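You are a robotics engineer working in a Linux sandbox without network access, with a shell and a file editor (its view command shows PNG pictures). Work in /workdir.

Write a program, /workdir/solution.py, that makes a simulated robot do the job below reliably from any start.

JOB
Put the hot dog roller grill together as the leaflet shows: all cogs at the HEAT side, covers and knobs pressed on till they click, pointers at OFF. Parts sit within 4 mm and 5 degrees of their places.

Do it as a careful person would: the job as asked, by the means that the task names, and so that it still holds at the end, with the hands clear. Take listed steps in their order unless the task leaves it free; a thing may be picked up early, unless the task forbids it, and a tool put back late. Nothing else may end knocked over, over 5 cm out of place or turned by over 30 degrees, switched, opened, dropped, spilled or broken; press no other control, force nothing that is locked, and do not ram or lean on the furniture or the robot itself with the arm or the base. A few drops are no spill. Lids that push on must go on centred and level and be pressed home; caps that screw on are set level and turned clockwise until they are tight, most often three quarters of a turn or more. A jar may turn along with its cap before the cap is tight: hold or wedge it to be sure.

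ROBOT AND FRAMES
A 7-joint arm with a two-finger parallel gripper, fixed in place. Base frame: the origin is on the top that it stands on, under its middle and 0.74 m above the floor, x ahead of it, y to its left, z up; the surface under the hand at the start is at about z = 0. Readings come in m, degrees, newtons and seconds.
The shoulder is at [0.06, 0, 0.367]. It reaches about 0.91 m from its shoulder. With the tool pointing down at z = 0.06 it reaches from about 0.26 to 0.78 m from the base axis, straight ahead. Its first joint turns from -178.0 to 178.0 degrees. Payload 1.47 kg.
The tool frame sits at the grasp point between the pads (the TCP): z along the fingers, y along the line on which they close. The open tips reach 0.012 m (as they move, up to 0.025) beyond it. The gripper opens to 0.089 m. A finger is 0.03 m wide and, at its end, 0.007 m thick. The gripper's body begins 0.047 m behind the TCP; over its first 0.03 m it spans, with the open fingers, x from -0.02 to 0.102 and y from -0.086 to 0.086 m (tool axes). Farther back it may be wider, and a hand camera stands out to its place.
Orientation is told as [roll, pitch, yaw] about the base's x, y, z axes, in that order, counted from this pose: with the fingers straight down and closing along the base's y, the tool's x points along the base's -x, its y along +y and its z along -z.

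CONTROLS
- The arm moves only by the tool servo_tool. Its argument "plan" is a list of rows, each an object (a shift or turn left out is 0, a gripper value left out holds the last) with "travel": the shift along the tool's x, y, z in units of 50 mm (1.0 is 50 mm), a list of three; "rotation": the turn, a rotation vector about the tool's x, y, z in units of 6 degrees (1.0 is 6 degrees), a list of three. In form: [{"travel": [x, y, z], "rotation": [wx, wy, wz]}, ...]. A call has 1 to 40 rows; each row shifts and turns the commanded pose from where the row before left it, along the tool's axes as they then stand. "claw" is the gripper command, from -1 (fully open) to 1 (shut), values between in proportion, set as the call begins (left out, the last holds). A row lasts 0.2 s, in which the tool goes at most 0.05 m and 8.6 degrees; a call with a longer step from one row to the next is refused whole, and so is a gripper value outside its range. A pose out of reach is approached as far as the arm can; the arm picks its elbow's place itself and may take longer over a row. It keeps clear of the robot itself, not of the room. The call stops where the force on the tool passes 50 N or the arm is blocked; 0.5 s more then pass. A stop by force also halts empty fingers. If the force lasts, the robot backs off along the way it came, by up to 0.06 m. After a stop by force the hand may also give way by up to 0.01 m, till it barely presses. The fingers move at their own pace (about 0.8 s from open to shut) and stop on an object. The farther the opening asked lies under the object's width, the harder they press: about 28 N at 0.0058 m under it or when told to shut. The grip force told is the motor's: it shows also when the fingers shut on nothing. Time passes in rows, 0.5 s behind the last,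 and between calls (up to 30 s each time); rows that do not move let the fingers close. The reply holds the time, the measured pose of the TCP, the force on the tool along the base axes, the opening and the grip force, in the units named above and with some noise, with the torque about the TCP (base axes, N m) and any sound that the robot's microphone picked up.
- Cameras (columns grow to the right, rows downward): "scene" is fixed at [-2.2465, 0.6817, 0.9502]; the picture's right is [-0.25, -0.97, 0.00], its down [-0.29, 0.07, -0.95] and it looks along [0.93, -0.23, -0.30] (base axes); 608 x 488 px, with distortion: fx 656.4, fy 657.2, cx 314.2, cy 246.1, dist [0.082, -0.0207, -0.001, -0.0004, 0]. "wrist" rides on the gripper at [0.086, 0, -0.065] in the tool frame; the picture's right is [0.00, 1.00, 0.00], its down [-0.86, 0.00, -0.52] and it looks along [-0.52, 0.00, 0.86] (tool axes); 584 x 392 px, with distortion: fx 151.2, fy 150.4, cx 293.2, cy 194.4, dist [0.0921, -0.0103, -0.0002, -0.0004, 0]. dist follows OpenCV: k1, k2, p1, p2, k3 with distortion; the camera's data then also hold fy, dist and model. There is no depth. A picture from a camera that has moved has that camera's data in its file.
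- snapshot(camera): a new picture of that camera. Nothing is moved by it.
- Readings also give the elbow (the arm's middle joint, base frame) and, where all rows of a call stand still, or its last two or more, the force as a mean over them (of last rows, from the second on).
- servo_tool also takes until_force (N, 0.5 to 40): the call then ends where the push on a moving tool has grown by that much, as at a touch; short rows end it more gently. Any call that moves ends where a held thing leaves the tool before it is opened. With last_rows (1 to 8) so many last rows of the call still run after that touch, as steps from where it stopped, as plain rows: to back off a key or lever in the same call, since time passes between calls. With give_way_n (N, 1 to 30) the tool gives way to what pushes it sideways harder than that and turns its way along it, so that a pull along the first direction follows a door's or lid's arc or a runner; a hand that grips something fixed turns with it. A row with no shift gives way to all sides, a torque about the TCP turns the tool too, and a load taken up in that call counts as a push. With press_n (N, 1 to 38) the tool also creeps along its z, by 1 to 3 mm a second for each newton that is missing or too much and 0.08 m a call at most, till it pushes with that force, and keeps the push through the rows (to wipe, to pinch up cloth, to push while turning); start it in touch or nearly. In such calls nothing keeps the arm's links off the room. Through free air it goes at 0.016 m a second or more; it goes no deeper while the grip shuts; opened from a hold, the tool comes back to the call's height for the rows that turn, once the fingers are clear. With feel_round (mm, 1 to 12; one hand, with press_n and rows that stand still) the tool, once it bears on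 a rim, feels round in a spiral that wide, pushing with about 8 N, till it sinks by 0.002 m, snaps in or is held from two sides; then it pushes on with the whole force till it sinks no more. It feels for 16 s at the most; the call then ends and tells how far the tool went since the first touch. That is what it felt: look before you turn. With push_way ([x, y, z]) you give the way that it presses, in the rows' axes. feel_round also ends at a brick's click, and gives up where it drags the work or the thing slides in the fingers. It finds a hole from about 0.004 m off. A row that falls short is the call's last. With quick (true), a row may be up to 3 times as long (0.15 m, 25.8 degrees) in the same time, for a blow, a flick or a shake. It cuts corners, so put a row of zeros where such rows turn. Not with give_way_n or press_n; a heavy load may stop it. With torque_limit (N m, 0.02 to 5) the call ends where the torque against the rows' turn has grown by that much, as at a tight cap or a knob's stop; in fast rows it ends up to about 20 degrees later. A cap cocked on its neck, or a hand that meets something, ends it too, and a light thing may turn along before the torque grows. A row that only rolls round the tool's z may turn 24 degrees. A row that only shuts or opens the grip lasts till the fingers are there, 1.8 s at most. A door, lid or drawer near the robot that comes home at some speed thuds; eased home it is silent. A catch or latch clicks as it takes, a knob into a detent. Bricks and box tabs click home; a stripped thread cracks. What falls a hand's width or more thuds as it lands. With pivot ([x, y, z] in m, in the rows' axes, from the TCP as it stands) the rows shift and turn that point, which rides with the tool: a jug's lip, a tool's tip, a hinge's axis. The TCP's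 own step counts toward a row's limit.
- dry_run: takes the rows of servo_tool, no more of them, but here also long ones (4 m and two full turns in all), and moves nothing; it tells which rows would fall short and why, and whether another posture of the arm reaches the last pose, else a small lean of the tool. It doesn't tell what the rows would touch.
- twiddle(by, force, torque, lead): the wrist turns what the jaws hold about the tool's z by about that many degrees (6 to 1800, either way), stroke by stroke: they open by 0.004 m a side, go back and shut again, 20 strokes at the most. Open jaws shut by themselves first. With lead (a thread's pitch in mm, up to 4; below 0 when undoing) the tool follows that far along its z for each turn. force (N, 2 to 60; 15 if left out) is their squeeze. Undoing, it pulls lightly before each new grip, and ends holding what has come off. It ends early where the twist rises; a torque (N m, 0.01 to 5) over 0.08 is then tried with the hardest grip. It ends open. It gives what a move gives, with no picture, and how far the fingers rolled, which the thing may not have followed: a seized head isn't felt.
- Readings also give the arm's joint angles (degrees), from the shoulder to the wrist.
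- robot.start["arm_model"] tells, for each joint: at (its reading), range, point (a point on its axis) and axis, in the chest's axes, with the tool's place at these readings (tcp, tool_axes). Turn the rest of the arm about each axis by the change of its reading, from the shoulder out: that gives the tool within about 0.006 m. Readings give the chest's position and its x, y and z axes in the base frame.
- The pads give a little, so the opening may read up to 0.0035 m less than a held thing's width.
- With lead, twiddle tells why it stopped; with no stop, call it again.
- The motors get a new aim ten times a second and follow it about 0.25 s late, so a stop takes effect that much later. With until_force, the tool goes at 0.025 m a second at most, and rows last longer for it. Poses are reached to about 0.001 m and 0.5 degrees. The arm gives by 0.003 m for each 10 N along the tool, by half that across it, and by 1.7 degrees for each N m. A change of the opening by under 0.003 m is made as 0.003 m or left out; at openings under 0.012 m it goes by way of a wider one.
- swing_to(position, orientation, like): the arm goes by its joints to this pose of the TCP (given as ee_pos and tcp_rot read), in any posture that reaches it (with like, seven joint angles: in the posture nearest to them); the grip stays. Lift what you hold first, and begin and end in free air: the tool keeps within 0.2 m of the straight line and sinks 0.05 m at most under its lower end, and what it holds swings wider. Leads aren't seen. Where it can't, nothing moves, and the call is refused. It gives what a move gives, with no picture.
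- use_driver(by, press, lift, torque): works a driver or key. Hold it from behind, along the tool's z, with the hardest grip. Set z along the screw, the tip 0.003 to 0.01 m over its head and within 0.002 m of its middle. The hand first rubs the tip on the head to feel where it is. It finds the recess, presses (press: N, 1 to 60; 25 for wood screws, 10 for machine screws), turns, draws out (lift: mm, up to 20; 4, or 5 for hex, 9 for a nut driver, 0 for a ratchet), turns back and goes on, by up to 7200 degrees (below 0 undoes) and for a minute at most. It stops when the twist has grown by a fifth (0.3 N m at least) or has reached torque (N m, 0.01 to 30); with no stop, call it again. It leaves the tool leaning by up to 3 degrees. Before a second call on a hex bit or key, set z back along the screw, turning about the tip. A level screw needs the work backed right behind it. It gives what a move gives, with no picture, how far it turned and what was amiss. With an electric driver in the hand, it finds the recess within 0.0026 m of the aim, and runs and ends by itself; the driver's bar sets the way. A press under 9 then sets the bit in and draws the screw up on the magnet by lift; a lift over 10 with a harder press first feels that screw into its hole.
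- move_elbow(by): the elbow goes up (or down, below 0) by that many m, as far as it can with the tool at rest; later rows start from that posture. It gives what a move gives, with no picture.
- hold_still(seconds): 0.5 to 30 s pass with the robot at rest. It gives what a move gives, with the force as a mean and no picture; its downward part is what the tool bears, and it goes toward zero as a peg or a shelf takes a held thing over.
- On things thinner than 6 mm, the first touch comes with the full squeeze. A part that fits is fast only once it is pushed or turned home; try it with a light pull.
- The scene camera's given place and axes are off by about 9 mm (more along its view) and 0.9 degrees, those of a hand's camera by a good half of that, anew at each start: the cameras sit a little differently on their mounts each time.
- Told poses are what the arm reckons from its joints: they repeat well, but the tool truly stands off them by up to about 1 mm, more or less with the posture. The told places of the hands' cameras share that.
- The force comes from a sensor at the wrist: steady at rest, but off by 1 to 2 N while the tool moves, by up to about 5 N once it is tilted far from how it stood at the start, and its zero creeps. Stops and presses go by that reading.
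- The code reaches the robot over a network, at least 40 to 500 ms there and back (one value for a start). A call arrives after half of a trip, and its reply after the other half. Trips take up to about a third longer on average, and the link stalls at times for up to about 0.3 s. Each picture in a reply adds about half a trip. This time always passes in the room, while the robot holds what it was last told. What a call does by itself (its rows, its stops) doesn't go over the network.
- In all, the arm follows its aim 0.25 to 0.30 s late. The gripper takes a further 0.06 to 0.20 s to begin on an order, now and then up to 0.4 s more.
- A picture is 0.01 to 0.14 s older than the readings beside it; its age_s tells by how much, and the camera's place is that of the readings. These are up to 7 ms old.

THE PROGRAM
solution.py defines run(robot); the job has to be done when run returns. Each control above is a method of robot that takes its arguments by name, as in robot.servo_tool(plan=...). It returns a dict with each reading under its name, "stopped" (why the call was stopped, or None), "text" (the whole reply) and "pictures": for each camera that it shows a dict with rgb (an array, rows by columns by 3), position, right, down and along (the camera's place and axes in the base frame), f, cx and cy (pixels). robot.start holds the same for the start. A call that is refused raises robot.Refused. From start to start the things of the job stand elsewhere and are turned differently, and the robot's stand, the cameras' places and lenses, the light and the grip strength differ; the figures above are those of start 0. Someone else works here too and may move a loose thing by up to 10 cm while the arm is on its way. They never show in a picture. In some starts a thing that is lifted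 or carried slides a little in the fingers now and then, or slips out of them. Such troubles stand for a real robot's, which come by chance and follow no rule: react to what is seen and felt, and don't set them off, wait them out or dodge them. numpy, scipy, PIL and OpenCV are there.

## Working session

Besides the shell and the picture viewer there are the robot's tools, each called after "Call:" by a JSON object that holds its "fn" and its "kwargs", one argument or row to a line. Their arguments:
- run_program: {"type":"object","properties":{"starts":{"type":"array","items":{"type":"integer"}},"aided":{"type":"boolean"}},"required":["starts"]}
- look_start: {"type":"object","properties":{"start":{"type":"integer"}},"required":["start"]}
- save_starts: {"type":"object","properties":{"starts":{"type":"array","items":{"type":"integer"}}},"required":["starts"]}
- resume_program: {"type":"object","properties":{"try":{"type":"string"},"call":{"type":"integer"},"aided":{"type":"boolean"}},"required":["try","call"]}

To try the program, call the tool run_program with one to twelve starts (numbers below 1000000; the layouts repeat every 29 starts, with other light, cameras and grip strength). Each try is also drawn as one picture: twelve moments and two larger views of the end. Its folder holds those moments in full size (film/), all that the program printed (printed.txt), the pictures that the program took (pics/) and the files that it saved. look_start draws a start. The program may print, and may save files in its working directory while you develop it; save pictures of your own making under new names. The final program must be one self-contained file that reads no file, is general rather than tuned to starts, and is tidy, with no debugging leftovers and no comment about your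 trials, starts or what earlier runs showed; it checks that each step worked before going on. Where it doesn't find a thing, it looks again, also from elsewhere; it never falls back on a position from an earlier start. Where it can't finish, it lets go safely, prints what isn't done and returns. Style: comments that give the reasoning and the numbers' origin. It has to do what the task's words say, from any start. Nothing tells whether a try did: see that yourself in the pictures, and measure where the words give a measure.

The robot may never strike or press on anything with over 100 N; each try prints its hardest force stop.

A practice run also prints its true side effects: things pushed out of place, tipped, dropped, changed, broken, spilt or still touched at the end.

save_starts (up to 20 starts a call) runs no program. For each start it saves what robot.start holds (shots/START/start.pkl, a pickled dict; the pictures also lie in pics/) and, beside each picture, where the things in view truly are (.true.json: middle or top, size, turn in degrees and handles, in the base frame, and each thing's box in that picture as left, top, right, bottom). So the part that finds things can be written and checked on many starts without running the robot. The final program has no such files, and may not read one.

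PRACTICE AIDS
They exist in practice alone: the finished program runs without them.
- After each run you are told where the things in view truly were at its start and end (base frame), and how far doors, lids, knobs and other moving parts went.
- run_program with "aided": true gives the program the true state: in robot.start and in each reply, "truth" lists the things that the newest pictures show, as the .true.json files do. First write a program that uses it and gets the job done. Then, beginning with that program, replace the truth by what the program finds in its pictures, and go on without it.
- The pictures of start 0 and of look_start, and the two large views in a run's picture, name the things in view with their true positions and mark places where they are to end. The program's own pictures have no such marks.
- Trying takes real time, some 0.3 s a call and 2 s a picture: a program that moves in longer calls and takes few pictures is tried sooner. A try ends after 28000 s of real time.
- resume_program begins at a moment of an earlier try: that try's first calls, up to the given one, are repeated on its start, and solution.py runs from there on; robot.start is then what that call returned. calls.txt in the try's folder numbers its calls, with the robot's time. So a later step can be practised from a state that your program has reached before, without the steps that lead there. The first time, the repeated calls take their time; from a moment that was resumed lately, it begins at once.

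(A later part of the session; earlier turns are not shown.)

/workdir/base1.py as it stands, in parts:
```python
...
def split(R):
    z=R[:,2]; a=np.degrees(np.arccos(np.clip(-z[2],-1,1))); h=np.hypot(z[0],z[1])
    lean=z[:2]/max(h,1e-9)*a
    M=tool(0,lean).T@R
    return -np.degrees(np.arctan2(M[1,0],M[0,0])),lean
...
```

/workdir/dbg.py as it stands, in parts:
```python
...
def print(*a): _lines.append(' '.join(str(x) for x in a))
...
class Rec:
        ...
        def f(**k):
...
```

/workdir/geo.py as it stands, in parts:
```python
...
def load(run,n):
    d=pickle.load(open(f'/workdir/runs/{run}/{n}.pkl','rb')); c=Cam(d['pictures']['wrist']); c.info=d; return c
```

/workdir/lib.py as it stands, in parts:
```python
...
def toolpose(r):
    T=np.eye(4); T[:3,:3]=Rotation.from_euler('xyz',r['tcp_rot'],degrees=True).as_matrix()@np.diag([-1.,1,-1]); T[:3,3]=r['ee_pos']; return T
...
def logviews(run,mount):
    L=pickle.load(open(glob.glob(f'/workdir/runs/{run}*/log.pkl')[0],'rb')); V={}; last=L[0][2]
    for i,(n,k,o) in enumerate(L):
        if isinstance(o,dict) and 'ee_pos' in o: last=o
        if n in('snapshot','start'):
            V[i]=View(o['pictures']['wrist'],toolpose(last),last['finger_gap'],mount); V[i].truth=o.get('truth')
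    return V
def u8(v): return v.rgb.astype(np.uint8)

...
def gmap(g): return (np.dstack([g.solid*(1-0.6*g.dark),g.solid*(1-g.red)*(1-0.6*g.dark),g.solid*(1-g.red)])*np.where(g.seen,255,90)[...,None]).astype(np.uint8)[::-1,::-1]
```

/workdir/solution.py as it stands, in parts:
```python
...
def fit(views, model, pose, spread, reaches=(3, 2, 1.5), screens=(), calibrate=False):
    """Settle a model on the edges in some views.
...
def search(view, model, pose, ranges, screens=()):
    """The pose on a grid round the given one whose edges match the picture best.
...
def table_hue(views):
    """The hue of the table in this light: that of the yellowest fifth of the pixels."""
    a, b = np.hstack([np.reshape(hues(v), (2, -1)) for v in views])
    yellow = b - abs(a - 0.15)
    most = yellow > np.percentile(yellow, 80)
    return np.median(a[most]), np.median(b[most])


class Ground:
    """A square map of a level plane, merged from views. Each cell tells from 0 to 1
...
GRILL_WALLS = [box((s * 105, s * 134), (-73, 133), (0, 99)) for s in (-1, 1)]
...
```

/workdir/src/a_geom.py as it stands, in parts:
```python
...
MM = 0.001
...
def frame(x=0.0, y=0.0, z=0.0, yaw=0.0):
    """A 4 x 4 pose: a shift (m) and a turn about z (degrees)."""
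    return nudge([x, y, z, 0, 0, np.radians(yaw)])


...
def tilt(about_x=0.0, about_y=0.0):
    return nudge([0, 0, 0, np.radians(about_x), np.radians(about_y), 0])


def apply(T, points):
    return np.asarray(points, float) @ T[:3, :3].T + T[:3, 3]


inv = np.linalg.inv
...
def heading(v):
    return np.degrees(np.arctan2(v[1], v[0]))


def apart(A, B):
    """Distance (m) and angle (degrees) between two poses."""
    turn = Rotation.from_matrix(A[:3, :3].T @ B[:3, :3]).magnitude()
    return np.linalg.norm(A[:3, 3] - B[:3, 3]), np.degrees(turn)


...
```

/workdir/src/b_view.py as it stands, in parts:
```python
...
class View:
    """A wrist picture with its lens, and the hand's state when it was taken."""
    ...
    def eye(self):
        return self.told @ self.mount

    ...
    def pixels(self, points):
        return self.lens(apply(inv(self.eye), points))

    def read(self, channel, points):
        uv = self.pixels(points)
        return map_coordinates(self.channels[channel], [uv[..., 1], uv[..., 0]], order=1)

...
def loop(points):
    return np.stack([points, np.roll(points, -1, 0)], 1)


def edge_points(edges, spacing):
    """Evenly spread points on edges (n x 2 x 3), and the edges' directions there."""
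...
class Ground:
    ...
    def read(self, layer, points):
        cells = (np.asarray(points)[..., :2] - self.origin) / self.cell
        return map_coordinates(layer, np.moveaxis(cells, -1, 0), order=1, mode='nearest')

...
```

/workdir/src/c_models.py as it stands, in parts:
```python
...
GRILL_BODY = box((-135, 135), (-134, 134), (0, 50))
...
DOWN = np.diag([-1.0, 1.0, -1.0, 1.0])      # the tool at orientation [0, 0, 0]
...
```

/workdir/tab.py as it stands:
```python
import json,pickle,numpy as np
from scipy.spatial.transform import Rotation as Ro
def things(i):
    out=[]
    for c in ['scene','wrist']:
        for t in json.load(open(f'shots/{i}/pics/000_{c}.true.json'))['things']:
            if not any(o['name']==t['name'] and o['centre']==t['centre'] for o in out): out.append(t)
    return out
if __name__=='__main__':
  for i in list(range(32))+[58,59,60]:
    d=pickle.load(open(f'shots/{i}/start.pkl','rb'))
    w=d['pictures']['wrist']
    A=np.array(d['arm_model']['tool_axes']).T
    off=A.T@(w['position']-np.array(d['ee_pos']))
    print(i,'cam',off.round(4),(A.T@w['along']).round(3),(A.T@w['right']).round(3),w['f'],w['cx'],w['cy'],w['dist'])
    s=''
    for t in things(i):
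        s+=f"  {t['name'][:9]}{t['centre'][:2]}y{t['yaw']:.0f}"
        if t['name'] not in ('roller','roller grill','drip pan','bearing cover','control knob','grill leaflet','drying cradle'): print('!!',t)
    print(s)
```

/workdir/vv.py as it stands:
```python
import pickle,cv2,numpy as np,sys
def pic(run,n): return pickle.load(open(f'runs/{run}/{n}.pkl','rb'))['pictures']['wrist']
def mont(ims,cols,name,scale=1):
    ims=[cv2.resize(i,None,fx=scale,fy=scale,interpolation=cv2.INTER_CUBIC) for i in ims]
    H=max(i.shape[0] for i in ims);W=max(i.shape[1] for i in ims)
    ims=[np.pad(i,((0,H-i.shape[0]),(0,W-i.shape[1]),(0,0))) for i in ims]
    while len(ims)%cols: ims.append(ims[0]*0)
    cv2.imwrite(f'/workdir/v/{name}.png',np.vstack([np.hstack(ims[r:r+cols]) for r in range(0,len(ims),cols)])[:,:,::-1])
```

```bash
cd /workdir && cut -c1-300 runs/014_start23/trace.txt
```

```text
  #1 servo plan=1 claw=0.19 t328 [391.1 -89.6 88.3] [-0.2 0.4 -94.7] F[-4.8 -1.4 1.3] M[0.06 -0.18 -0.05] g35.2 q[-16 10 1 155 0 15 -101]  
  #2 snap
   truth control knob [ -85.  -107.1   62. ] -0.2 0 [0.052, 0.072]
   truth control knob [  84.6 -107.9   62. ] -1.2 0 [0.052, 0.072]
  #3 servo plan=3 t329 [395.2 -88.3 113.9] [-0.2 -0.1 -94.3] F[0.1 0.2 -0.2] M[-0.02 0.02 0.00] g36.5 q[-16 5 1 154 -1 21 -100]  
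  #4 servo plan=1 claw=0.82 t330 [395.2 -88.3 113.9] [-0.3 -0.1 -94.3] F[0.0 0.2 -0.2] M[-0.02 0.01 -0.02] g8.4 q[-16 5 1 154 -1 21 -100]  
  #5 snap
   truth control knob [ -85.  -107.1   62. ] -0.2 0 [0.052, 0.072]
   truth control knob [  84.6 -107.9   62. ] -1.2 0 [0.052, 0.072]
  #6 servo plan=32 until=8 t335 [394.0 -88.4 96.4] [0.0 -0.2 -94.5] F[-0.1 0.0 1.4] M[0.04 0.05 -0.01] g8.4 q[-16 9 1 154 -1 17 -99] stopped in row 23: TOUCH 
  #7 servo plan=14 until=14 t338 [394.1 -88.5 96.4] [0.0 -0.1 -94.5] F[-0.7 0.5 1.4] M[0.01 0.00 -0.01] g8.4 q[-16 9 1 154 -1 17 -100] stopped in row 8: TOUCH 
  #8 servo plan=14 until=18 t340 [394.0 -88.3 95.9] [0.0 -0.2 -94.5] F[-0.1 0.0 -0.3] M[0.00 -0.01 -0.01] g8.4 q[-16 9 1 154 -1 17 -99] stopped in row 8: TOUCH {'heard': 'snap'}
  #9 snap
   truth control knob [ -85.  -107.1   62. ] -0.2 0 [0.052, 0.072]
   truth control knob [  84.6 -107.9   60. ] -0.2 0 [0.05, 0.07]
  #10 servo plan=4 t341 [393.6 -88.2 135.8] [0.1 -0.2 -94.5] F[-0.3 -0.1 -0.2] M[0.01 -0.03 -0.01] g8.4 q[-16 0 1 155 -0 25 -100]  
  #11 snap
   truth control knob [ -85.  -107.1   62. ] -0.2 0 [0.052, 0.072]
   truth control knob [  84.6 -107.9   60. ] -0.2 0 [0.05, 0.07]
cpu 0.51636117
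```

```bash
cd /workdir && cp src/d_arm.py old_arm.py && cat > src/d_arm.py <<'E'


# ---------------------------------------------------------------- the arm

SHOULDER = np.array([0.06, 0.0, 0.367])
# From the arm's model: shoulder to elbow, elbow to joint 6, joint 6 to the tool's
# axis, and from there to the TCP.
UPPER_ARM, FOREARM, CRANK, HAND = 0.2977, 0.3512, 0.076, 0.247
OPEN = 0.0888
STILL = {'travel': [0, 0, 0]}


class Trouble(Exception):
    """A step did not go as planned; the caller looks again and retries."""


def polar(T):
    """Distance (m) and bearing (degrees) of a pose from the shoulder's upright."""
    v = T[:2, 3] - SHOULDER[:2]
    return np.hypot(*v), heading(v)


def shifted(T, by):
    """A pose shifted along the base's axes."""
    T = T.copy()
    T[:3, 3] += by
    return T


def raised(T, dz):
    return shifted(T, (0, 0, dz))


def hand_pose(r, bearing, z, roll=0.0, lean=0.0, side=0.0):
    """Fingers down, leaning outward and to the left (degrees). At roll 0 the camera
    is on the outer side."""
    return (frame(*SHOULDER[:2], z, bearing) @ frame(r) @ tilt(side, -lean)
            @ frame(yaw=180 - roll) @ DOWN)


def stance(T):
    """The arguments of hand_pose for a pose. Blending them never takes the wrist's
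    roll through its stop at 180 degrees."""
    r, bearing = polar(T)
    R = frame(yaw=-bearing) @ T
    x, y, z = R[:3, 2]
    lean, side = np.array([x, y]) * np.degrees(np.arccos(min(-z, 1))) / max(np.hypot(x, y), 1e-9)
    roll = -heading((tilt(-side, lean) @ R)[:, 0])
    return np.array([r, bearing, T[2, 3], roll, lean, side])


def wrist(T):
    """Distance from the shoulder's upright and height over the shoulder of joint 6."""
    x, y, z = T[:3, 3] - HAND * T[:3, 2] - SHOULDER
    lean = np.radians(stance(T)[4])
    return np.hypot(x, y) - CRANK * np.cos(lean), z - CRANK * np.sin(lean)


def posture(T):
    """Rough joint angles for a pose, with the elbow up. The constants are the angles
    between the links and the joints' zeros."""
    out, up = wrist(T)
    d = np.clip(np.hypot(out, up), 0.06, UPPER_ARM + FOREARM - 1e-6)
    upper = heading([up, out]) - np.degrees(np.arccos(
        (UPPER_ARM ** 2 + d ** 2 - FOREARM ** 2) / (2 * UPPER_ARM * d)))
    bend = np.degrees(np.arccos(
        (d ** 2 - UPPER_ARM ** 2 - FOREARM ** 2) / (2 * UPPER_ARM * FOREARM)))
    _, bearing, _, roll, lean, _ = stance(T)
    return np.array([bearing, upper - 10.2, 0, bend + 22.9, 0, 167.2 - lean - upper - bend, roll])


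class Arm:
    """The robot's controls in terms of 4 x 4 poses."""

    def __init__(self, robot):
        self.robot, self.state = robot, robot.start
        self.aim = self.tool        # the commanded pose, from which servo rows count
        self.mount = np.eye(4)      # the error of the wrist camera's mount
        self.width = None           # of what the fingers hold

    @property
    def tool(self):
        T = np.eye(4)
        T[:3, :3] = Rotation.from_euler('xyz', self.state['tcp_rot'], degrees=True).as_matrix()
        T[:3, 3] = self.state['ee_pos']
        return T @ DOWN

    @property
    def gap(self):
        return self.state['finger_gap']

    def note(self, reply, aim):
        self.state = reply
        self.aim = self.tool if reply['stopped'] else aim
        # Shut fingers that have lost their thing go on to an opening of 0.
        if self.width and self.gap < self.width / 2:
            self.width = None
            raise Trouble('the part slipped out of the fingers')

    def look(self):
        picture = self.robot.snapshot(camera='wrist')['pictures']['wrist']
        return View(picture, self.tool, self.gap, self.mount)

    def fingers(self, gap):
        self.width = None
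        self.note(self.robot.servo_tool(plan=[STILL], claw=1 - 2 * gap / OPEN), self.aim)

    def servo(self, target, step=0.03, **options):
        """Go straight at about step m a row, and come to rest. Tells whether the call
        was stopped."""
        distance, angle = apart(self.aim, target)
        n = int(np.clip(np.ceil(max(distance / step, angle / 7)), 1, 38))
        move = inv(self.aim) @ target
        turn = Rotation.from_matrix(move[:3, :3]).as_rotvec() / n
        rows = [{'travel': (Rotation.from_rotvec(-k * turn).apply(move[:3, 3]) / n / 0.05).tolist(),
                 'rotation': (np.degrees(turn) / 6).tolist()} for k in range(n)]
        self.note(self.robot.servo_tool(plan=rows + [STILL] * 2, **options), target)
        return bool(self.state['stopped'])

    def swing(self, target):
        """Go by the joints. Servo moves let the elbow drift; low over the work it is
        brought back by only 15 degrees a time, so that the hand keeps its way."""
        like = posture(target)
        if min(target[2, 3], self.aim[2, 3]) < 0.28:
            drift = self.state['joint angles'] - posture(self.aim)
            like += drift * (1 - 15 / max(abs(drift[2]), 15))
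        angles = Rotation.from_matrix((target @ DOWN)[:3, :3]).as_euler('xyz', degrees=True)
        self.note(self.robot.swing_to(position=target[:3, 3].tolist(), like=like.tolist(),
                                      orientation=angles.tolist()), target)

    def glide(self, target):
        """Go round the shoulder through free air, in steps so short that a swing sags
        by less than 1 cm. Swings can't fold the arm as tightly as the servo does."""
        a, b = stance(self.aim), stance(target)
        n = int(np.ceil(max(abs(b - a) / [0.13, 50, 0.13, 170, 25, 25])))
        for k in range(1, n + 1):
            pose = hand_pose(*(a + (b - a) * k / n))
            try:
                if posture(pose)[3] < 176:
                    self.swing(pose)
                    continue
            except self.robot.Refused:
                pass
            self.servo(pose, until_force=None)
        self.servo(target)
E
python3 - <<'E'
exec(open('/workdir/lib.py').read())
import pickle
L=pickle.load(open('runs/010_start23/log.pkl','rb'))
print(L[0][2]['arm_model']['range'])
for i in (2,4,16,19,23,29,36,42,232,238,264):
    T=toolpose(L[i][2]); s=stance(T); print(i,s.round(2),posture(T).round(0),np.round(L[i][2]['joint angles']),apart(hand_pose(*s),T))
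T=hand_pose(0.4,30,0.1,50,20,-14); print(stance(T), T[:3,2])
E
python3 - <<'E'
from tab import *
for i in range(29):
    T=things(i); g=[t for t in T if t['name']=='roller grill']; l=[t for t in T if t['name']=='grill leaflet']
    if g and l:
        g=g[0];l=l[0]; a=np.radians(g['yaw']); R=np.array([[np.cos(a),np.sin(a)],[-np.sin(a),np.cos(a)]])
        print(i,(R@(np.array(l['centre'][:2])-g['centre'][:2])*1000).round(),(l['yaw']-g['yaw']+180)%360-180,l['size'],'robot',(R@(np.array([.06,0])-g['centre'][:2])*1000).round())
E
```

```text
[[-175.0, 175.0], [-116.0, 118.0], [-175.0, 175.0], [-3.0, 181.0], [-175.0, 175.0], [-95.0, 178.0], [-175.0, 175.0]]
2 [ 0.36 15.18  0.4  -0.12 10.    0.02] [ 15. -32.   0. 137.   0.  65.  -0.] [ 15. -32.   0. 137.   0.  65.  -0.] (np.float64(5.721958498152797e-17), np.float64(5.017810178073563e-14))
4 [ 0.42 52.45  0.36  0.16 19.8  -0.15] [ 52. -25.   0. 142.   0.  43.   0.] [ 51. -25.   1. 142.   1.  43.  -0.] (np.float64(5.551115123125783e-17), np.float64(1.3112836686875924e-15))
16 [ 3.6000e-01  7.4200e+00  2.4000e-01 -1.0008e+02  8.0000e-02  1.2000e-01] [   7.  -13.    0.  146.    0.   47. -100.] [   8.  -13.   -1.  146.   -0.   47. -100.] (np.float64(6.938893903907228e-18), np.float64(5.021533724074587e-12))
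19 [ 0.36  7.41  0.24 99.81  0.    0.  ] [  7. -13.   0. 146.   0.  47. 100.] [  6. -13.   1. 146.   0.  47. 100.] (np.float64(5.551115123125783e-17), np.float64(1.0334786336770692e-14))
23 [ 4.300e-01 -2.160e+01  1.300e-01  1.183e+02  3.000e-02 -3.600e-01] [-22.  13.   0. 138.   0.  29. 118.] [-22.  13.   0. 138.  -1.  29. 119.] (np.float64(5.551115123125783e-17), np.float64(4.377808720766923e-13))
29 [ 4.3000e-01 -2.1530e+01  3.0000e-02  1.1837e+02  3.0000e-01 -2.8000e-01] [-22.  31.   0. 136.   0.  13. 118.] [-21.  31.  -1. 136.   0.  13. 118.] (np.float64(0.0), np.float64(1.4341884435860135e-12))
36 [ 0.32  2.54  0.19 52.34  0.    0.  ] [  3. -14.   0. 157.   0.  37.  52.] [  2. -14.   0. 157.   0.  37.  52.] (np.float64(0.0), np.float64(3.643190811108785e-15))
42 [ 0.32  2.69  0.08 52.59  0.3   0.1 ] [  3.  10.   0. 159.   0.  11.  53.] [  2.  10.   0. 159.   0.  11.  52.] (np.float64(5.553824967135427e-17), np.float64(3.9572689233168054e-13))
232 [ 0.23 10.37  0.19 15.17 -0.12 -0.07] [ 10. -39.   0. 175.   0.  44.  15.] [ 10. -39.   0. 175.   0.  44.  15.] (np.float64(5.594315114139762e-17), np.float64(2.444387445193502e-12))
238 [ 0.23 10.59  0.08 14.89 -0.22 -0.05] [ 11.  -3.   0. 176.   0.   7.  15.] [ 10.  -3.   1. 176.   0.   7.  15.] (np.float64(0.0), np.float64(2.8623240854077434e-12))
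264 [   0.34  -14.89    0.12 -100.39   -0.26   -0.25] [ -15.    4.    0.  155.    0.   22. -100.] [ -17.    4.    2.  155.   -1.   22. -100.] (np.float64(1.3877787807814457e-17), np.float64(4.3782699972168235e-13))
[  0.4  30.    0.1  50.   20.  -14. ] [ 0.41174505 -0.03596524 -0.9105891 ]
0 [ 28. 280.] -3.0 [0.42, 0.193, 0.265] robot [-238. -256.]
2 [-27. 284.] 5.0 [0.42, 0.193, 0.265] robot [-264. -287.]
3 [-56. 277.] 2.0 [0.42, 0.193, 0.265] robot [-255. -222.]
4 [-42. 281.] -2.0 [0.42, 0.193, 0.265] robot [ 132. -213.]
5 [ -0. 282.] -3.0 [0.42, 0.193, 0.265] robot [-108. -245.]
6 [-20. 298.] -2.0 [0.42, 0.193, 0.265] robot [  -1. -227.]
8 [-21. 265.] 2.0 [0.42, 0.193, 0.265] robot [-168. -248.]
9 [  7. 271.] -2.0 [0.42, 0.193, 0.265] robot [-125. -206.]
10 [-24. 269.] -1.0 [0.42, 0.193, 0.265] robot [-257. -254.]
11 [ 29. 273.] -4.0 [0.42, 0.193, 0.265] robot [ 268. -294.]
12 [-129.  277.] 1.0 [0.42, 0.193, 0.265] robot [ 121. -218.]
13 [-39. 263.] 5.0 [0.42, 0.193, 0.265] robot [ 156. -247.]
14 [ 54. 295.] 0.0 [0.42, 0.193, 0.265] robot [ 227. -247.]
15 [ 22. 259.] 1.0 [0.42, 0.193, 0.265] robot [ 226. -270.]
18 [-65. 273.] 3.0 [0.42, 0.193, 0.265] robot [ 226. -232.]
20 [ 22. 311.] -7.0 [0.42, 0.193, 0.265] robot [-219. -197.]
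21 [ 12. 280.] -1.0 [0.42, 0.193, 0.265] robot [-300. -198.]
22 [ 19. 254.] -2.0 [0.42, 0.193, 0.265] robot [-174. -246.]
23 [-33. 260.] 6.0 [0.42, 0.193, 0.265] robot [-196. -307.]
25 [ 19. 294.] -2.0 [0.42, 0.193, 0.265] robot [-231. -240.]
26 [ 56. 319.] -5.0 [0.42, 0.193, 0.265] robot [-212. -195.]
27 [-33. 266.] 3.0 [0.42, 0.193, 0.265] robot [-192. -224.]
28 [100. 266.] 1.0 [0.42, 0.193, 0.265] robot [-258. -223.]
```

```bash
cd /workdir && sed -i 's/self.servo(pose, until_force=None)/self.servo(pose)/' src/d_arm.py && cat > e4.py <<'E'

def grill_screens(G):
    return [(G, b) for b in GRILL_WALLS]

def spot_grill(views):
    hue = table_hue(views)
    ground = Ground(views, hue, SHOULDER, 0.64, z=0.06, cell=0.008)
    red = cv2.blur(ground.red, (25, 25))
    x, y, _ = ground.points[np.unravel_index(red.argmax(), red.shape)]
    return frame(x, y)

def find_grill(view, seed):
    fits = []
    for yaw in range(0, 360, 30):
        G = seed @ frame(yaw=yaw)
        G = search(view, grill_edges, G, {0: (50, 5), 1: (50, 5), 5: (15, 3)})
        fits.append(fit([view], grill_edges, G, (10, 10, 10, 0, 0, 3), (4, 3, 2, 1.5)))
    return max(fits, key=lambda f: f[1])

def run(r):
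    a=Arm(r)
    a.servo(raised(a.tool,0.40-a.tool[2,3]))
    a.swing(hand_pose(0.36,polar(a.tool)[1],0.40,0,10)); a.servo(a.aim); v=a.look()
    seed=spot_grill([v]); az=polar(seed)[1]
    print('seed',seed[:2,3])
    S=[v]
    for d in (45,-45,0):
        a.glide(hand_pose(0.42,az+d,0.36,0,20)); S.append(a.look())
    seed=spot_grill(S)
    G,sh=find_grill(S[-1],seed); print('seed',seed[:2,3],G[:3,3],heading(G[:,0]),sh)
    rg,az=polar(G)
    V=[];Gs=[]
    for roll in (-100,0,100):
        a.glide(hand_pose(max(rg,0.28),az,0.24,roll)); v=a.look(); V.append(v)
        g=search(v,grill_edges,G,{0:(21,3),1:(21,3),2:(10,5),5:(2,2)})
        g,sh=fit([v],grill_edges,g,(10,10,10,0,0,2)); Gs.append(g); print('view',g[:3,3].round(4),sh)
    A=np.vstack([np.c_[np.eye(3)[:,:2],-v.told[:3,:3]] for v in V]); x=np.linalg.lstsq(A,np.concatenate([g[:3,3] for g in Gs]),rcond=None)[0]
    a.mount[:3,3]=x[2:]; G=frame(x[0],x[1],0,heading(Gs[0][:,0]))
    G,sh=fit(V,grill_edges,G,(5,5,0,0,0,2),(4,3,2,1.5),(),True)
    t=[t for t in r.truth if t['name']=='roller grill'][0]
    print('G',G[:3,3],heading(G[:,0]),sh,a.mount[:3,3]*1000,Rotation.from_matrix(a.mount[:3,:3]).as_rotvec(degrees=True),t['centre'],t['yaw'])
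    _pk.dump((G,a.mount),open('cal.pkl','wb'))
E
cat src/[a-d]_*.py e4.py dbg.py > solution.py
```

```text
(no output)
```

Call:
{"fn": "run_program", "kwargs": {
  "starts": [30,35,41,53],
  "aided": true
}}

```text
start 30: the program ran to its end; ended at 32 s after 23 calls; force stops 0; side effects: none; picture: runs/015_start30/film.png
truly, at the start (base frame, m): roller grill middle [0.27, -0.219, 0.055], turned -86.0 degrees; roller middle [0.292, 0.185, 0.024], turned -14.0 degrees; roller middle [0.281, 0.138, 0.024], turned 166.0 degrees; roller middle [0.27, 0.093, 0.024], turned -14.0 degrees; roller middle [0.259, 0.048, 0.024], turned -14.0 degrees; roller middle [0.248, 0.001, 0.024], turned 166.0 degrees; bearing cover middle [0.361, -0.506, 0.008], turned -3.0 degrees; bearing cover middle [0.433, -0.532, 0.008], turned -6.0 degrees; control knob middle [0.387, -0.692, 0.01], turned -138.0 degrees; grill leaflet middle [0.537, -0.183, 0.133], turned -91.0 degrees; drying cradle middle [0.27, 0.093, 0.012], turned -104.0 degrees
truly, at the end (base frame, m): roller grill middle [0.27, -0.219, 0.055], turned -86.0 degrees; drip pan middle [0.166, -0.487, 0.009], turned -120.0 degrees; roller middle [0.292, 0.185, 0.024], turned -14.0 degrees; roller middle [0.281, 0.138, 0.024], turned 166.0 degrees; roller middle [0.27, 0.093, 0.024], turned -14.0 degrees; roller middle [0.259, 0.048, 0.024], turned -14.0 degrees; roller middle [0.248, 0.001, 0.024], turned 166.0 degrees; bearing cover middle [0.361, -0.506, 0.008], turned -3.0 degrees; bearing cover middle [0.433, -0.532, 0.008], turned -6.0 degrees; grill leaflet middle [0.537, -0.183, 0.133], turned -91.0 degrees; drying cradle middle [0.27, 0.093, 0.012], turned -104.0 degrees

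start 35: the program ran to its end; ended at 42 s after 24 calls; force stops 0; side effects: none; picture: runs/015_start35/film.png
truly, at the start (base frame, m): roller grill middle [0.286, 0.023, 0.055], turned -84.0 degrees; drip pan middle [0.139, -0.254, 0.009], turned -102.0 degrees; roller middle [0.294, 0.409, 0.024], turned 2.0 degrees; roller middle [0.296, 0.361, 0.024], turned -178.0 degrees; roller middle [0.298, 0.315, 0.024], turned 2.0 degrees; roller middle [0.3, 0.268, 0.024], turned 2.0 degrees; roller middle [0.302, 0.22, 0.024], turned -178.0 degrees; bearing cover middle [0.322, -0.25, 0.008], turned -26.0 degrees; bearing cover middle [0.453, -0.322, 0.008], turned 23.0 degrees; control knob middle [0.357, -0.466, 0.01], turned 8.0 degrees; grill leaflet middle [0.58, 0.074, 0.133], turned -86.0 degrees; drying cradle middle [0.298, 0.314, 0.012], turned -88.0 degrees
truly, at the end (base frame, m): roller grill middle [0.286, 0.023, 0.055], turned -84.0 degrees; roller middle [0.294, 0.409, 0.024], turned 2.0 degrees; roller middle [0.296, 0.361, 0.024], turned -178.0 degrees; roller middle [0.298, 0.315, 0.024], turned 2.0 degrees; roller middle [0.3, 0.268, 0.024], turned 2.0 degrees; roller middle [0.302, 0.22, 0.024], turned -178.0 degrees; bearing cover middle [0.322, -0.25, 0.008], turned -26.0 degrees; bearing cover middle [0.453, -0.322, 0.008], turned 23.0 degrees; control knob middle [0.357, -0.466, 0.01], turned 8.0 degrees; grill leaflet middle [0.58, 0.074, 0.133], turned -86.0 degrees; drying cradle middle [0.298, 0.314, 0.012], turned -88.0 degrees

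start 41: the program ran to its end; ended at 41 s after 24 calls; force stops 0; side effects: none; picture: runs/015_start41/film.png
truly, at the start (base frame, m): roller grill middle [0.28, 0.117, 0.055], turned -91.0 degrees; drip pan middle [0.2, -0.135, 0.009], turned 97.0 degrees; roller middle [0.226, 0.512, 0.024], turned 8.0 degrees; roller middle [0.233, 0.464, 0.024], turned -172.0 degrees; roller middle [0.239, 0.419, 0.024], turned 8.0 degrees; roller middle [0.246, 0.372, 0.024], turned 8.0 degrees; roller middle [0.253, 0.325, 0.024], turned -172.0 degrees; bearing cover middle [0.367, -0.14, 0.008], turned -17.0 degrees; control knob middle [0.103, -0.264, 0.01], turned -101.0 degrees; bearing cover middle [0.54, -0.243, 0.008], turned 93.0 degrees; control knob middle [0.285, -0.297, 0.01], turned -163.0 degrees; grill leaflet middle [0.559, 0.241, 0.133], turned -90.0 degrees
truly, at the end (base frame, m): roller grill middle [0.28, 0.117, 0.055], turned -91.0 degrees; drip pan middle [0.2, -0.135, 0.009], turned 97.0 degrees; roller middle [0.226, 0.512, 0.024], turned 8.0 degrees; roller middle [0.233, 0.464, 0.024], turned -172.0 degrees; roller middle [0.239, 0.419, 0.024], turned 8.0 degrees; roller middle [0.246, 0.372, 0.024], turned 8.0 degrees; roller middle [0.253, 0.325, 0.024], turned -172.0 degrees; bearing cover middle [0.367, -0.14, 0.008], turned -17.0 degrees; control knob middle [0.103, -0.264, 0.01], turned -101.0 degrees; bearing cover middle [0.54, -0.243, 0.008], turned 93.0 degrees; control knob middle [0.285, -0.297, 0.01], turned -163.0 degrees; grill leaflet middle [0.559, 0.241, 0.133], turned -90.0 degrees; drying cradle middle [0.24, 0.418, 0.012], turned -82.0 degrees

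start 53: the program ran to its end; ended at 33 s after 23 calls; force stops 0; side effects: none; picture: runs/015_start53/film.png
truly, at the start (base frame, m): roller grill middle [0.393, 0.031, 0.055], turned -136.0 degrees; drip pan middle [0.533, -0.218, 0.009], turned -34.0 degrees; roller middle [0.112, 0.308, 0.024], turned 55.0 degrees; roller middle [0.151, 0.28, 0.024], turned -125.0 degrees; roller middle [0.189, 0.253, 0.024], turned 55.0 degrees; roller middle [0.227, 0.226, 0.024], turned 55.0 degrees; roller middle [0.266, 0.198, 0.024], turned -125.0 degrees; bearing cover middle [0.662, -0.153, 0.008], turned 49.0 degrees; control knob middle [0.592, -0.353, 0.01], turned -132.0 degrees; bearing cover middle [0.82, -0.048, 0.008], turned -131.0 degrees; control knob middle [0.68, -0.312, 0.01], turned -177.0 degrees; grill leaflet middle [0.6, 0.206, 0.133], turned -47.0 degrees; drying cradle middle [0.189, 0.253, 0.012], turned -35.0 degrees
truly, at the end (base frame, m): roller grill middle [0.393, 0.031, 0.055], turned -136.0 degrees; drip pan middle [0.533, -0.218, 0.009], turned -34.0 degrees; roller middle [0.112, 0.308, 0.024], turned 55.0 degrees; roller middle [0.151, 0.28, 0.024], turned -125.0 degrees; roller middle [0.189, 0.253, 0.024], turned 55.0 degrees; roller middle [0.227, 0.226, 0.024], turned 55.0 degrees; roller middle [0.266, 0.198, 0.024], turned -125.0 degrees; bearing cover middle [0.662, -0.153, 0.008], turned 49.0 degrees; bearing cover middle [0.82, -0.048, 0.008], turned -131.0 degrees; control knob middle [0.68, -0.312, 0.01], turned -177.0 degrees; grill leaflet middle [0.6, 0.206, 0.133], turned -47.0 degrees; drying cradle middle [0.189, 0.253, 0.012], turned -35.0 degrees
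```

```bash
cd /workdir && for d in runs/015_*; do echo $d; grep -v -E "^  #.*snap" $d/trace.txt | grep -E "^seed|^G|^view|REFUSED|cpu|#[12] " | cut -c1-220; done; cut -c1-160 runs/015_start35/trace.txt | grep -v snap | sed -n 10,30p
```

```text
runs/015_start30
  #1 servo plan=5 t2 [422.2 27.0 400.3] [-0.1 0.0 -0.1] F[-0.1 0.0 -0.1] M[-0.01 -0.01 0.00] g88.8 q[78 -46 -52 124 -35 88 -142]  
  #2 swing  t5 [418.9 26.9 399.7] [0.0 9.8 -175.7] F[-0.1 0.1 0.2] M[-0.03 -0.01 0.00] g88.8 q[4 -31 0 136 0 65 -0]  
seed [ 0.316 -0.232]
seed [ 0.308 -0.184] [ 2.78629872e-01 -2.13530152e-01  2.41128845e-04] -86.52804049077034 0.8277027027027027
view [ 0.2654 -0.2148  0.0006] 0.9354838709677419
view [ 0.2761 -0.2144  0.0006] 0.896551724137931
view [ 0.2745 -0.2246  0.0012] 0.9042056074766355
G [ 0.2708338  -0.21891025  0.        ] -86.67577240045301 0.9044534412955466 [ 6.14773803 -1.71473357  0.65706149] [-0.32719682  0.12440422  0.05564221] [0.27, -0.219, 0.055] -86.0
cpu 2.58366029
runs/015_start35
  #1 servo plan=7 t2 [412.9 161.2 400.6] [0.0 0.0 0.0] F[-0.2 0.0 -0.2] M[0.00 -0.03 0.00] g88.7 q[74 -25 -41 122 -16 77 -141]  
  #2 swing  t6 [387.4 149.9 399.7] [0.0 10.0 -155.4] F[0.0 0.2 -0.2] M[-0.03 0.00 0.00] g88.7 q[25 -32 0 137 0 65 0]  
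seed [0.316 0.008]
seed [3.16000000e-01 5.55111512e-16] [ 0.28105357  0.02347418 -0.00597109] -83.8541380859206 0.9553264604810997
view [ 0.2888  0.0164 -0.0052] 0.9643705463182898
view [0.2834 0.0252 0.0007] 0.7653429602888087
view [ 0.2839  0.0307 -0.0055] 0.9382422802850356
G [0.28509397 0.02314485 0.        ] -84.00503293270778 0.9300265721877768 [-2.26815282 -3.51640989 -8.48243022] [0.01418843 0.06285837 0.10427598] [0.286, 0.023, 0.055] -84.0
cpu 2.60411564
runs/015_start41
  #1 servo plan=6 t2 [442.9 134.4 400.2] [0.0 -0.1 -0.1] F[0.3 0.3 0.0] M[-0.04 0.04 0.00] g88.8 q[84 -27 -53 119 -21 79 -142]  
  #2 swing  t6 [399.9 119.5 400.7] [0.1 10.1 -160.7] F[0.0 0.2 -0.1] M[-0.03 -0.01 -0.01] g88.8 q[19 -32 0 137 0 65 0]  
seed [0.316 0.104]
seed [0.308 0.096] [0.28534416 0.1198822  0.00804147] -91.8453412605625 0.9735849056603774
view [0.2763 0.1221 0.0084] 0.8433420365535248
view [0.2856 0.1199 0.0082] 0.9023746701846965
view [0.2822 0.1123 0.0083] 0.7771739130434783
G [0.28031285 0.11753797 0.        ] -91.65448336891916 0.917726887192536 [-1.60275059 -3.53295207  9.487566  ] [-0.8330317   0.25676941  0.11717298] [0.28, 0.117, 0.055] -91.0
cpu 2.56546478
runs/015_start53
  #1 servo plan=5 t2 [456.4 71.7 399.8] [0.0 0.1 0.1] F[0.1 0.3 -0.5] M[-0.04 0.01 0.00] g88.9 q[87 -37 -59 118 -31 84 -142]  
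  #2 swing  t5 [414.5 64.0 400.0] [0.1 10.1 -169.9] F[-0.6 -0.1 0.1] M[0.00 -0.09 0.00] g88.9 q[10 -32 0 137 0 65 0]  
seed [ 0.356 -0.032]
seed [ 0.372 -0.032] [0.39463312 0.03223646 0.00377678] -135.61000960405585 0.9725085910652921
view [0.3912 0.0356 0.0019] 0.9929245283018868
view [0.3962 0.0324 0.0022] 0.97
view [0.3928 0.0278 0.0021] 0.913151364764268
G [0.39255781 0.03176616 0.        ] -135.44988515765743 0.9539852095316351 [0.80933882 2.60350013 3.84251127] [ 0.06664256 -0.07681459 -0.02620387] [0.393, 0.031, 0.055] -136.0
cpu 2.59315771
  #12 swing  t21 [480.0 11.9 359.7] [-0.1 19.8 -178.3] F[-0.2 -0.3 0.2] M[0.04 -0.01 0.02] g88.7 q[1 -25 0 142 0 43 -0]  
  #13 servo plan=3 t23 [479.5 12.8 359.8] [-0.1 19.8 -178.3] F[-0.4 -0.5 -0.2] M[0.06 -0.05 0.02] g88.7 q[1 -25 0 142 0 43 -0]  
seed [3.16000000e-01 5.55111512e-16] [ 0.28105357  0.02347418 -0.00597109] -83.8541380859206 0.9553264604810997
  #15 swing  t28 [409.2 24.0 299.9] [7.7 6.3 -125.8] F[0.1 0.2 -0.2] M[-0.03 0.01 -0.01] g88.7 q[4 -29 -0 152 -0 48 -49]  
  #16 swing  t30 [337.9 29.7 239.8] [0.0 -0.1 -73.7] F[0.2 0.1 -0.1] M[-0.01 0.02 0.00] g88.7 q[7 -32 -1 161 -1 51 -100]  
  #17 servo plan=3 t31 [338.1 29.6 239.9] [0.0 -0.1 -73.9] F[0.0 0.1 -0.2] M[-0.01 0.00 0.00] g88.7 q[7 -32 -1 161 -1 51 -99]  
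view [ 0.2888  0.0164 -0.0052] 0.9643705463182898
  #19 swing  t35 [338.1 29.3 239.6] [0.1 -0.2 -174.0] F[-0.2 0.0 -0.3] M[0.00 -0.03 0.00] g88.7 q[6 -32 0 161 0 51 0]  
  #20 servo plan=3 t36 [338.1 29.3 239.6] [0.0 -0.2 -173.9] F[-0.3 0.0 -0.2] M[0.01 -0.04 0.00] g88.7 q[6 -32 0 161 0 51 -0]  
view [0.2834 0.0252 0.0007] 0.7653429602888087
  #22 swing  t40 [338.2 29.5 240.2] [0.0 0.0 85.9] F[-0.1 -0.1 -0.2] M[0.02 -0.01 0.00] g88.7 q[6 -32 -0 161 -0 51 100]  
  #23 servo plan=3 t41 [338.2 29.5 240.2] [0.0 0.0 86.0] F[-0.2 0.1 -0.2] M[-0.02 -0.03 0.00] g88.7 q[6 -32 -0 161 -0 51 100]  
view [ 0.2839  0.0307 -0.0055] 0.9382422802850356
G [0.28509397 0.02314485 0.        ] -84.00503293270778 0.9300265721877768 [-2.26815282 -3.51640989 -8.48243022] [0.01418843 0.06285837 0.10427598] [0.286, 0.02
cpu 2.60411564
```

```bash
cd /workdir && cat >> lib.py <<'E'
def survey(run):
    d=glob.glob(f'/workdir/runs/{run}*')[0]
    G,m=pickle.load(open(d+'/cal.pkl','rb')); V=logviews(d.split('/')[-1],m); V.pop(0)
    S=list(V.values())[:7]; T={}
    for v in S:
        for x in v.truth or []: T[(x['name'],tuple(x['centre']))]=x
    return G,S,list(T.values())
def foot(t):
    return apply(frame(*t['centre'][:2],0,t['yaw']),np.array([[1,1,0],[-1,1,0],[-1,-1,0],[1,-1,0]])*np.array(t['size'])/2)
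def overlay(im,g,pts,c,closed=True):
    p=((pts[:,:2]-g.origin)/g.cell); n=im.shape[0]-1
    cv2.polylines(im,[np.c_[n-p[:,1],n-p[:,0]].round().astype(np.int32)],closed,c,1)
E
cat > t9.py <<'E'
from lib import *
ims=[]
for run in ('015_start30','015_start35','015_start41','015_start53'):
    G,S,T=survey(run); hue=table_hue(S)
    scr=[(G,b) for b in GRILL_WALLS+[GRILL_BODY]]
    g=Ground(S,hue,(0.25,0),0.9,screens=scr)
    a=gmap(g).copy(); b=np.dstack([g.bare*200]*3).astype(np.uint8)[::-1,::-1].copy()
    for t in T: overlay(b,g,foot(t),(255,0,0))
    ims+= [a,b]
mont(ims,4,'a',1)
E
python3 t9.py
```

```text
(no output)
```

View /workdir/v/a.png

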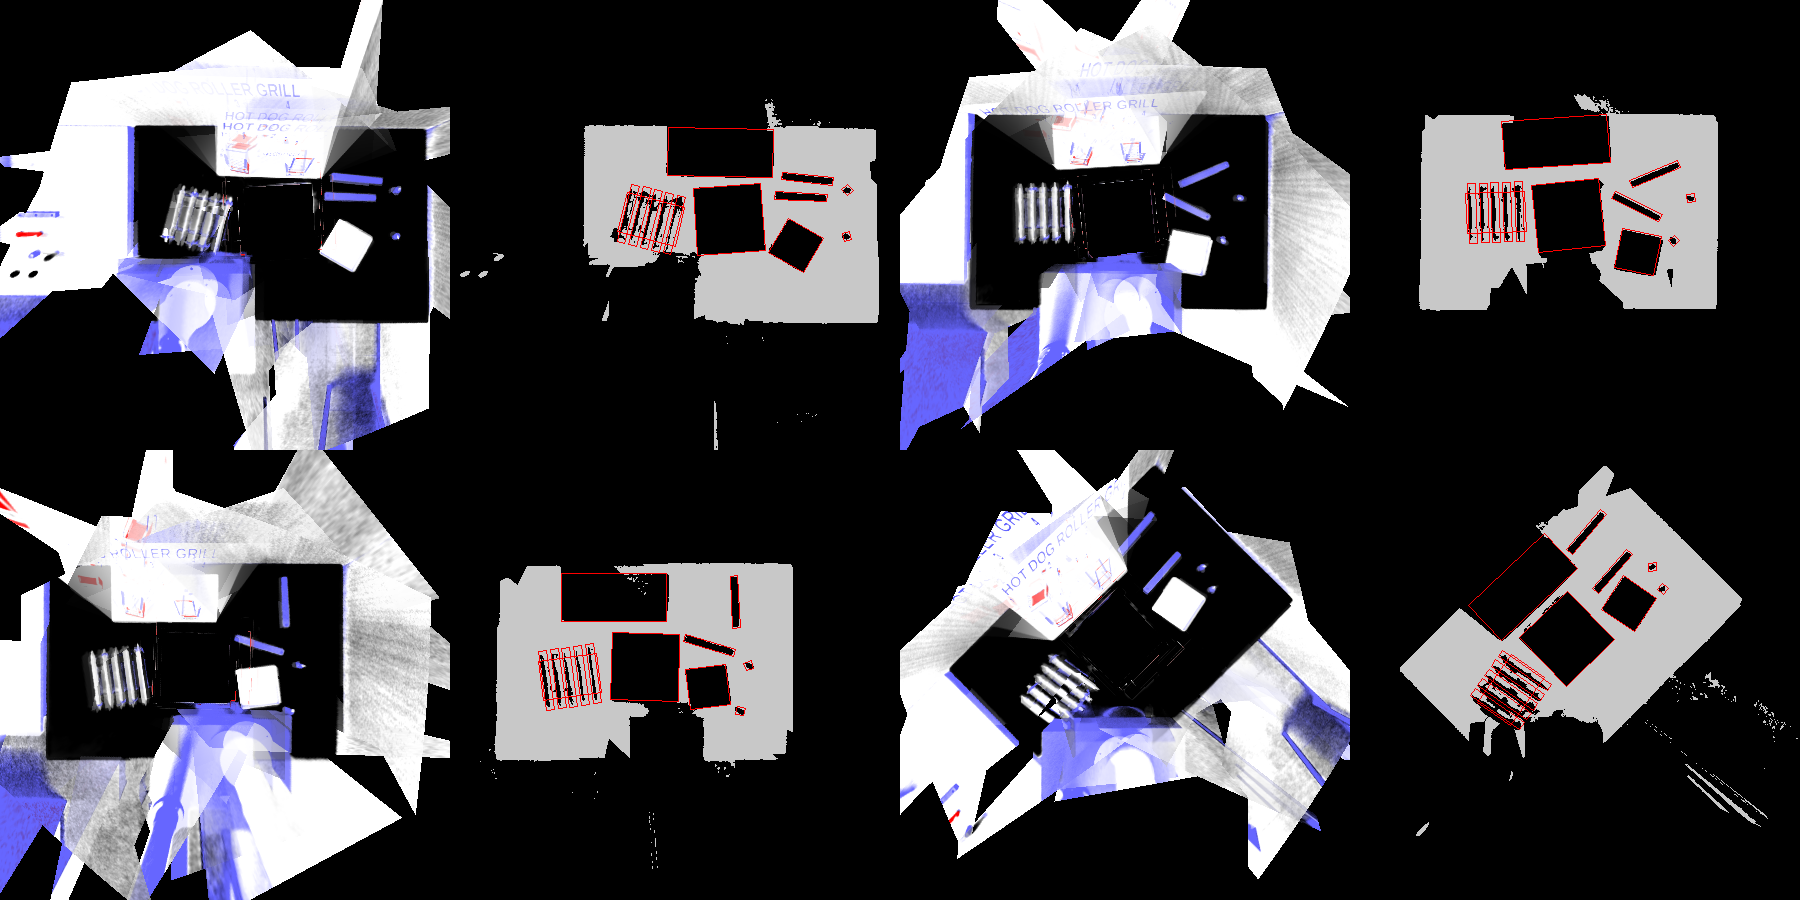

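```bash
cd /workdir && cat > t10.py <<'E'
from lib import *
G,S,T=survey('015_start53')
t=[t for t in T if t['name']=='grill leaflet'][0]; L=frame(*t['centre'][:2],0,t['yaw'])
ims=[]
for v in (S[0],S[1],S[2],S[3]):
    im=cv2.resize(u8(v),None,fx=1.5,fy=1.5)
    for y,c in ((0,(255,0,0)),(25,(0,255,0)),(50,(0,0,255)),(75,(255,0,255))):
        P=np.array([(-210,-96,0),(-210,y,265),(210,y,265),(210,-96,0)])*MM
        p,_=edge_points(loop(P),0.01); uv=v.pixels(apply(L,p))*1.5
        for u in uv: cv2.circle(im,(int(u[0]),int(u[1])),1,c,-1)
    ims.append(im)
mont(ims,2,'a')
E
python3 t10.py
```

```text
(no output)
```

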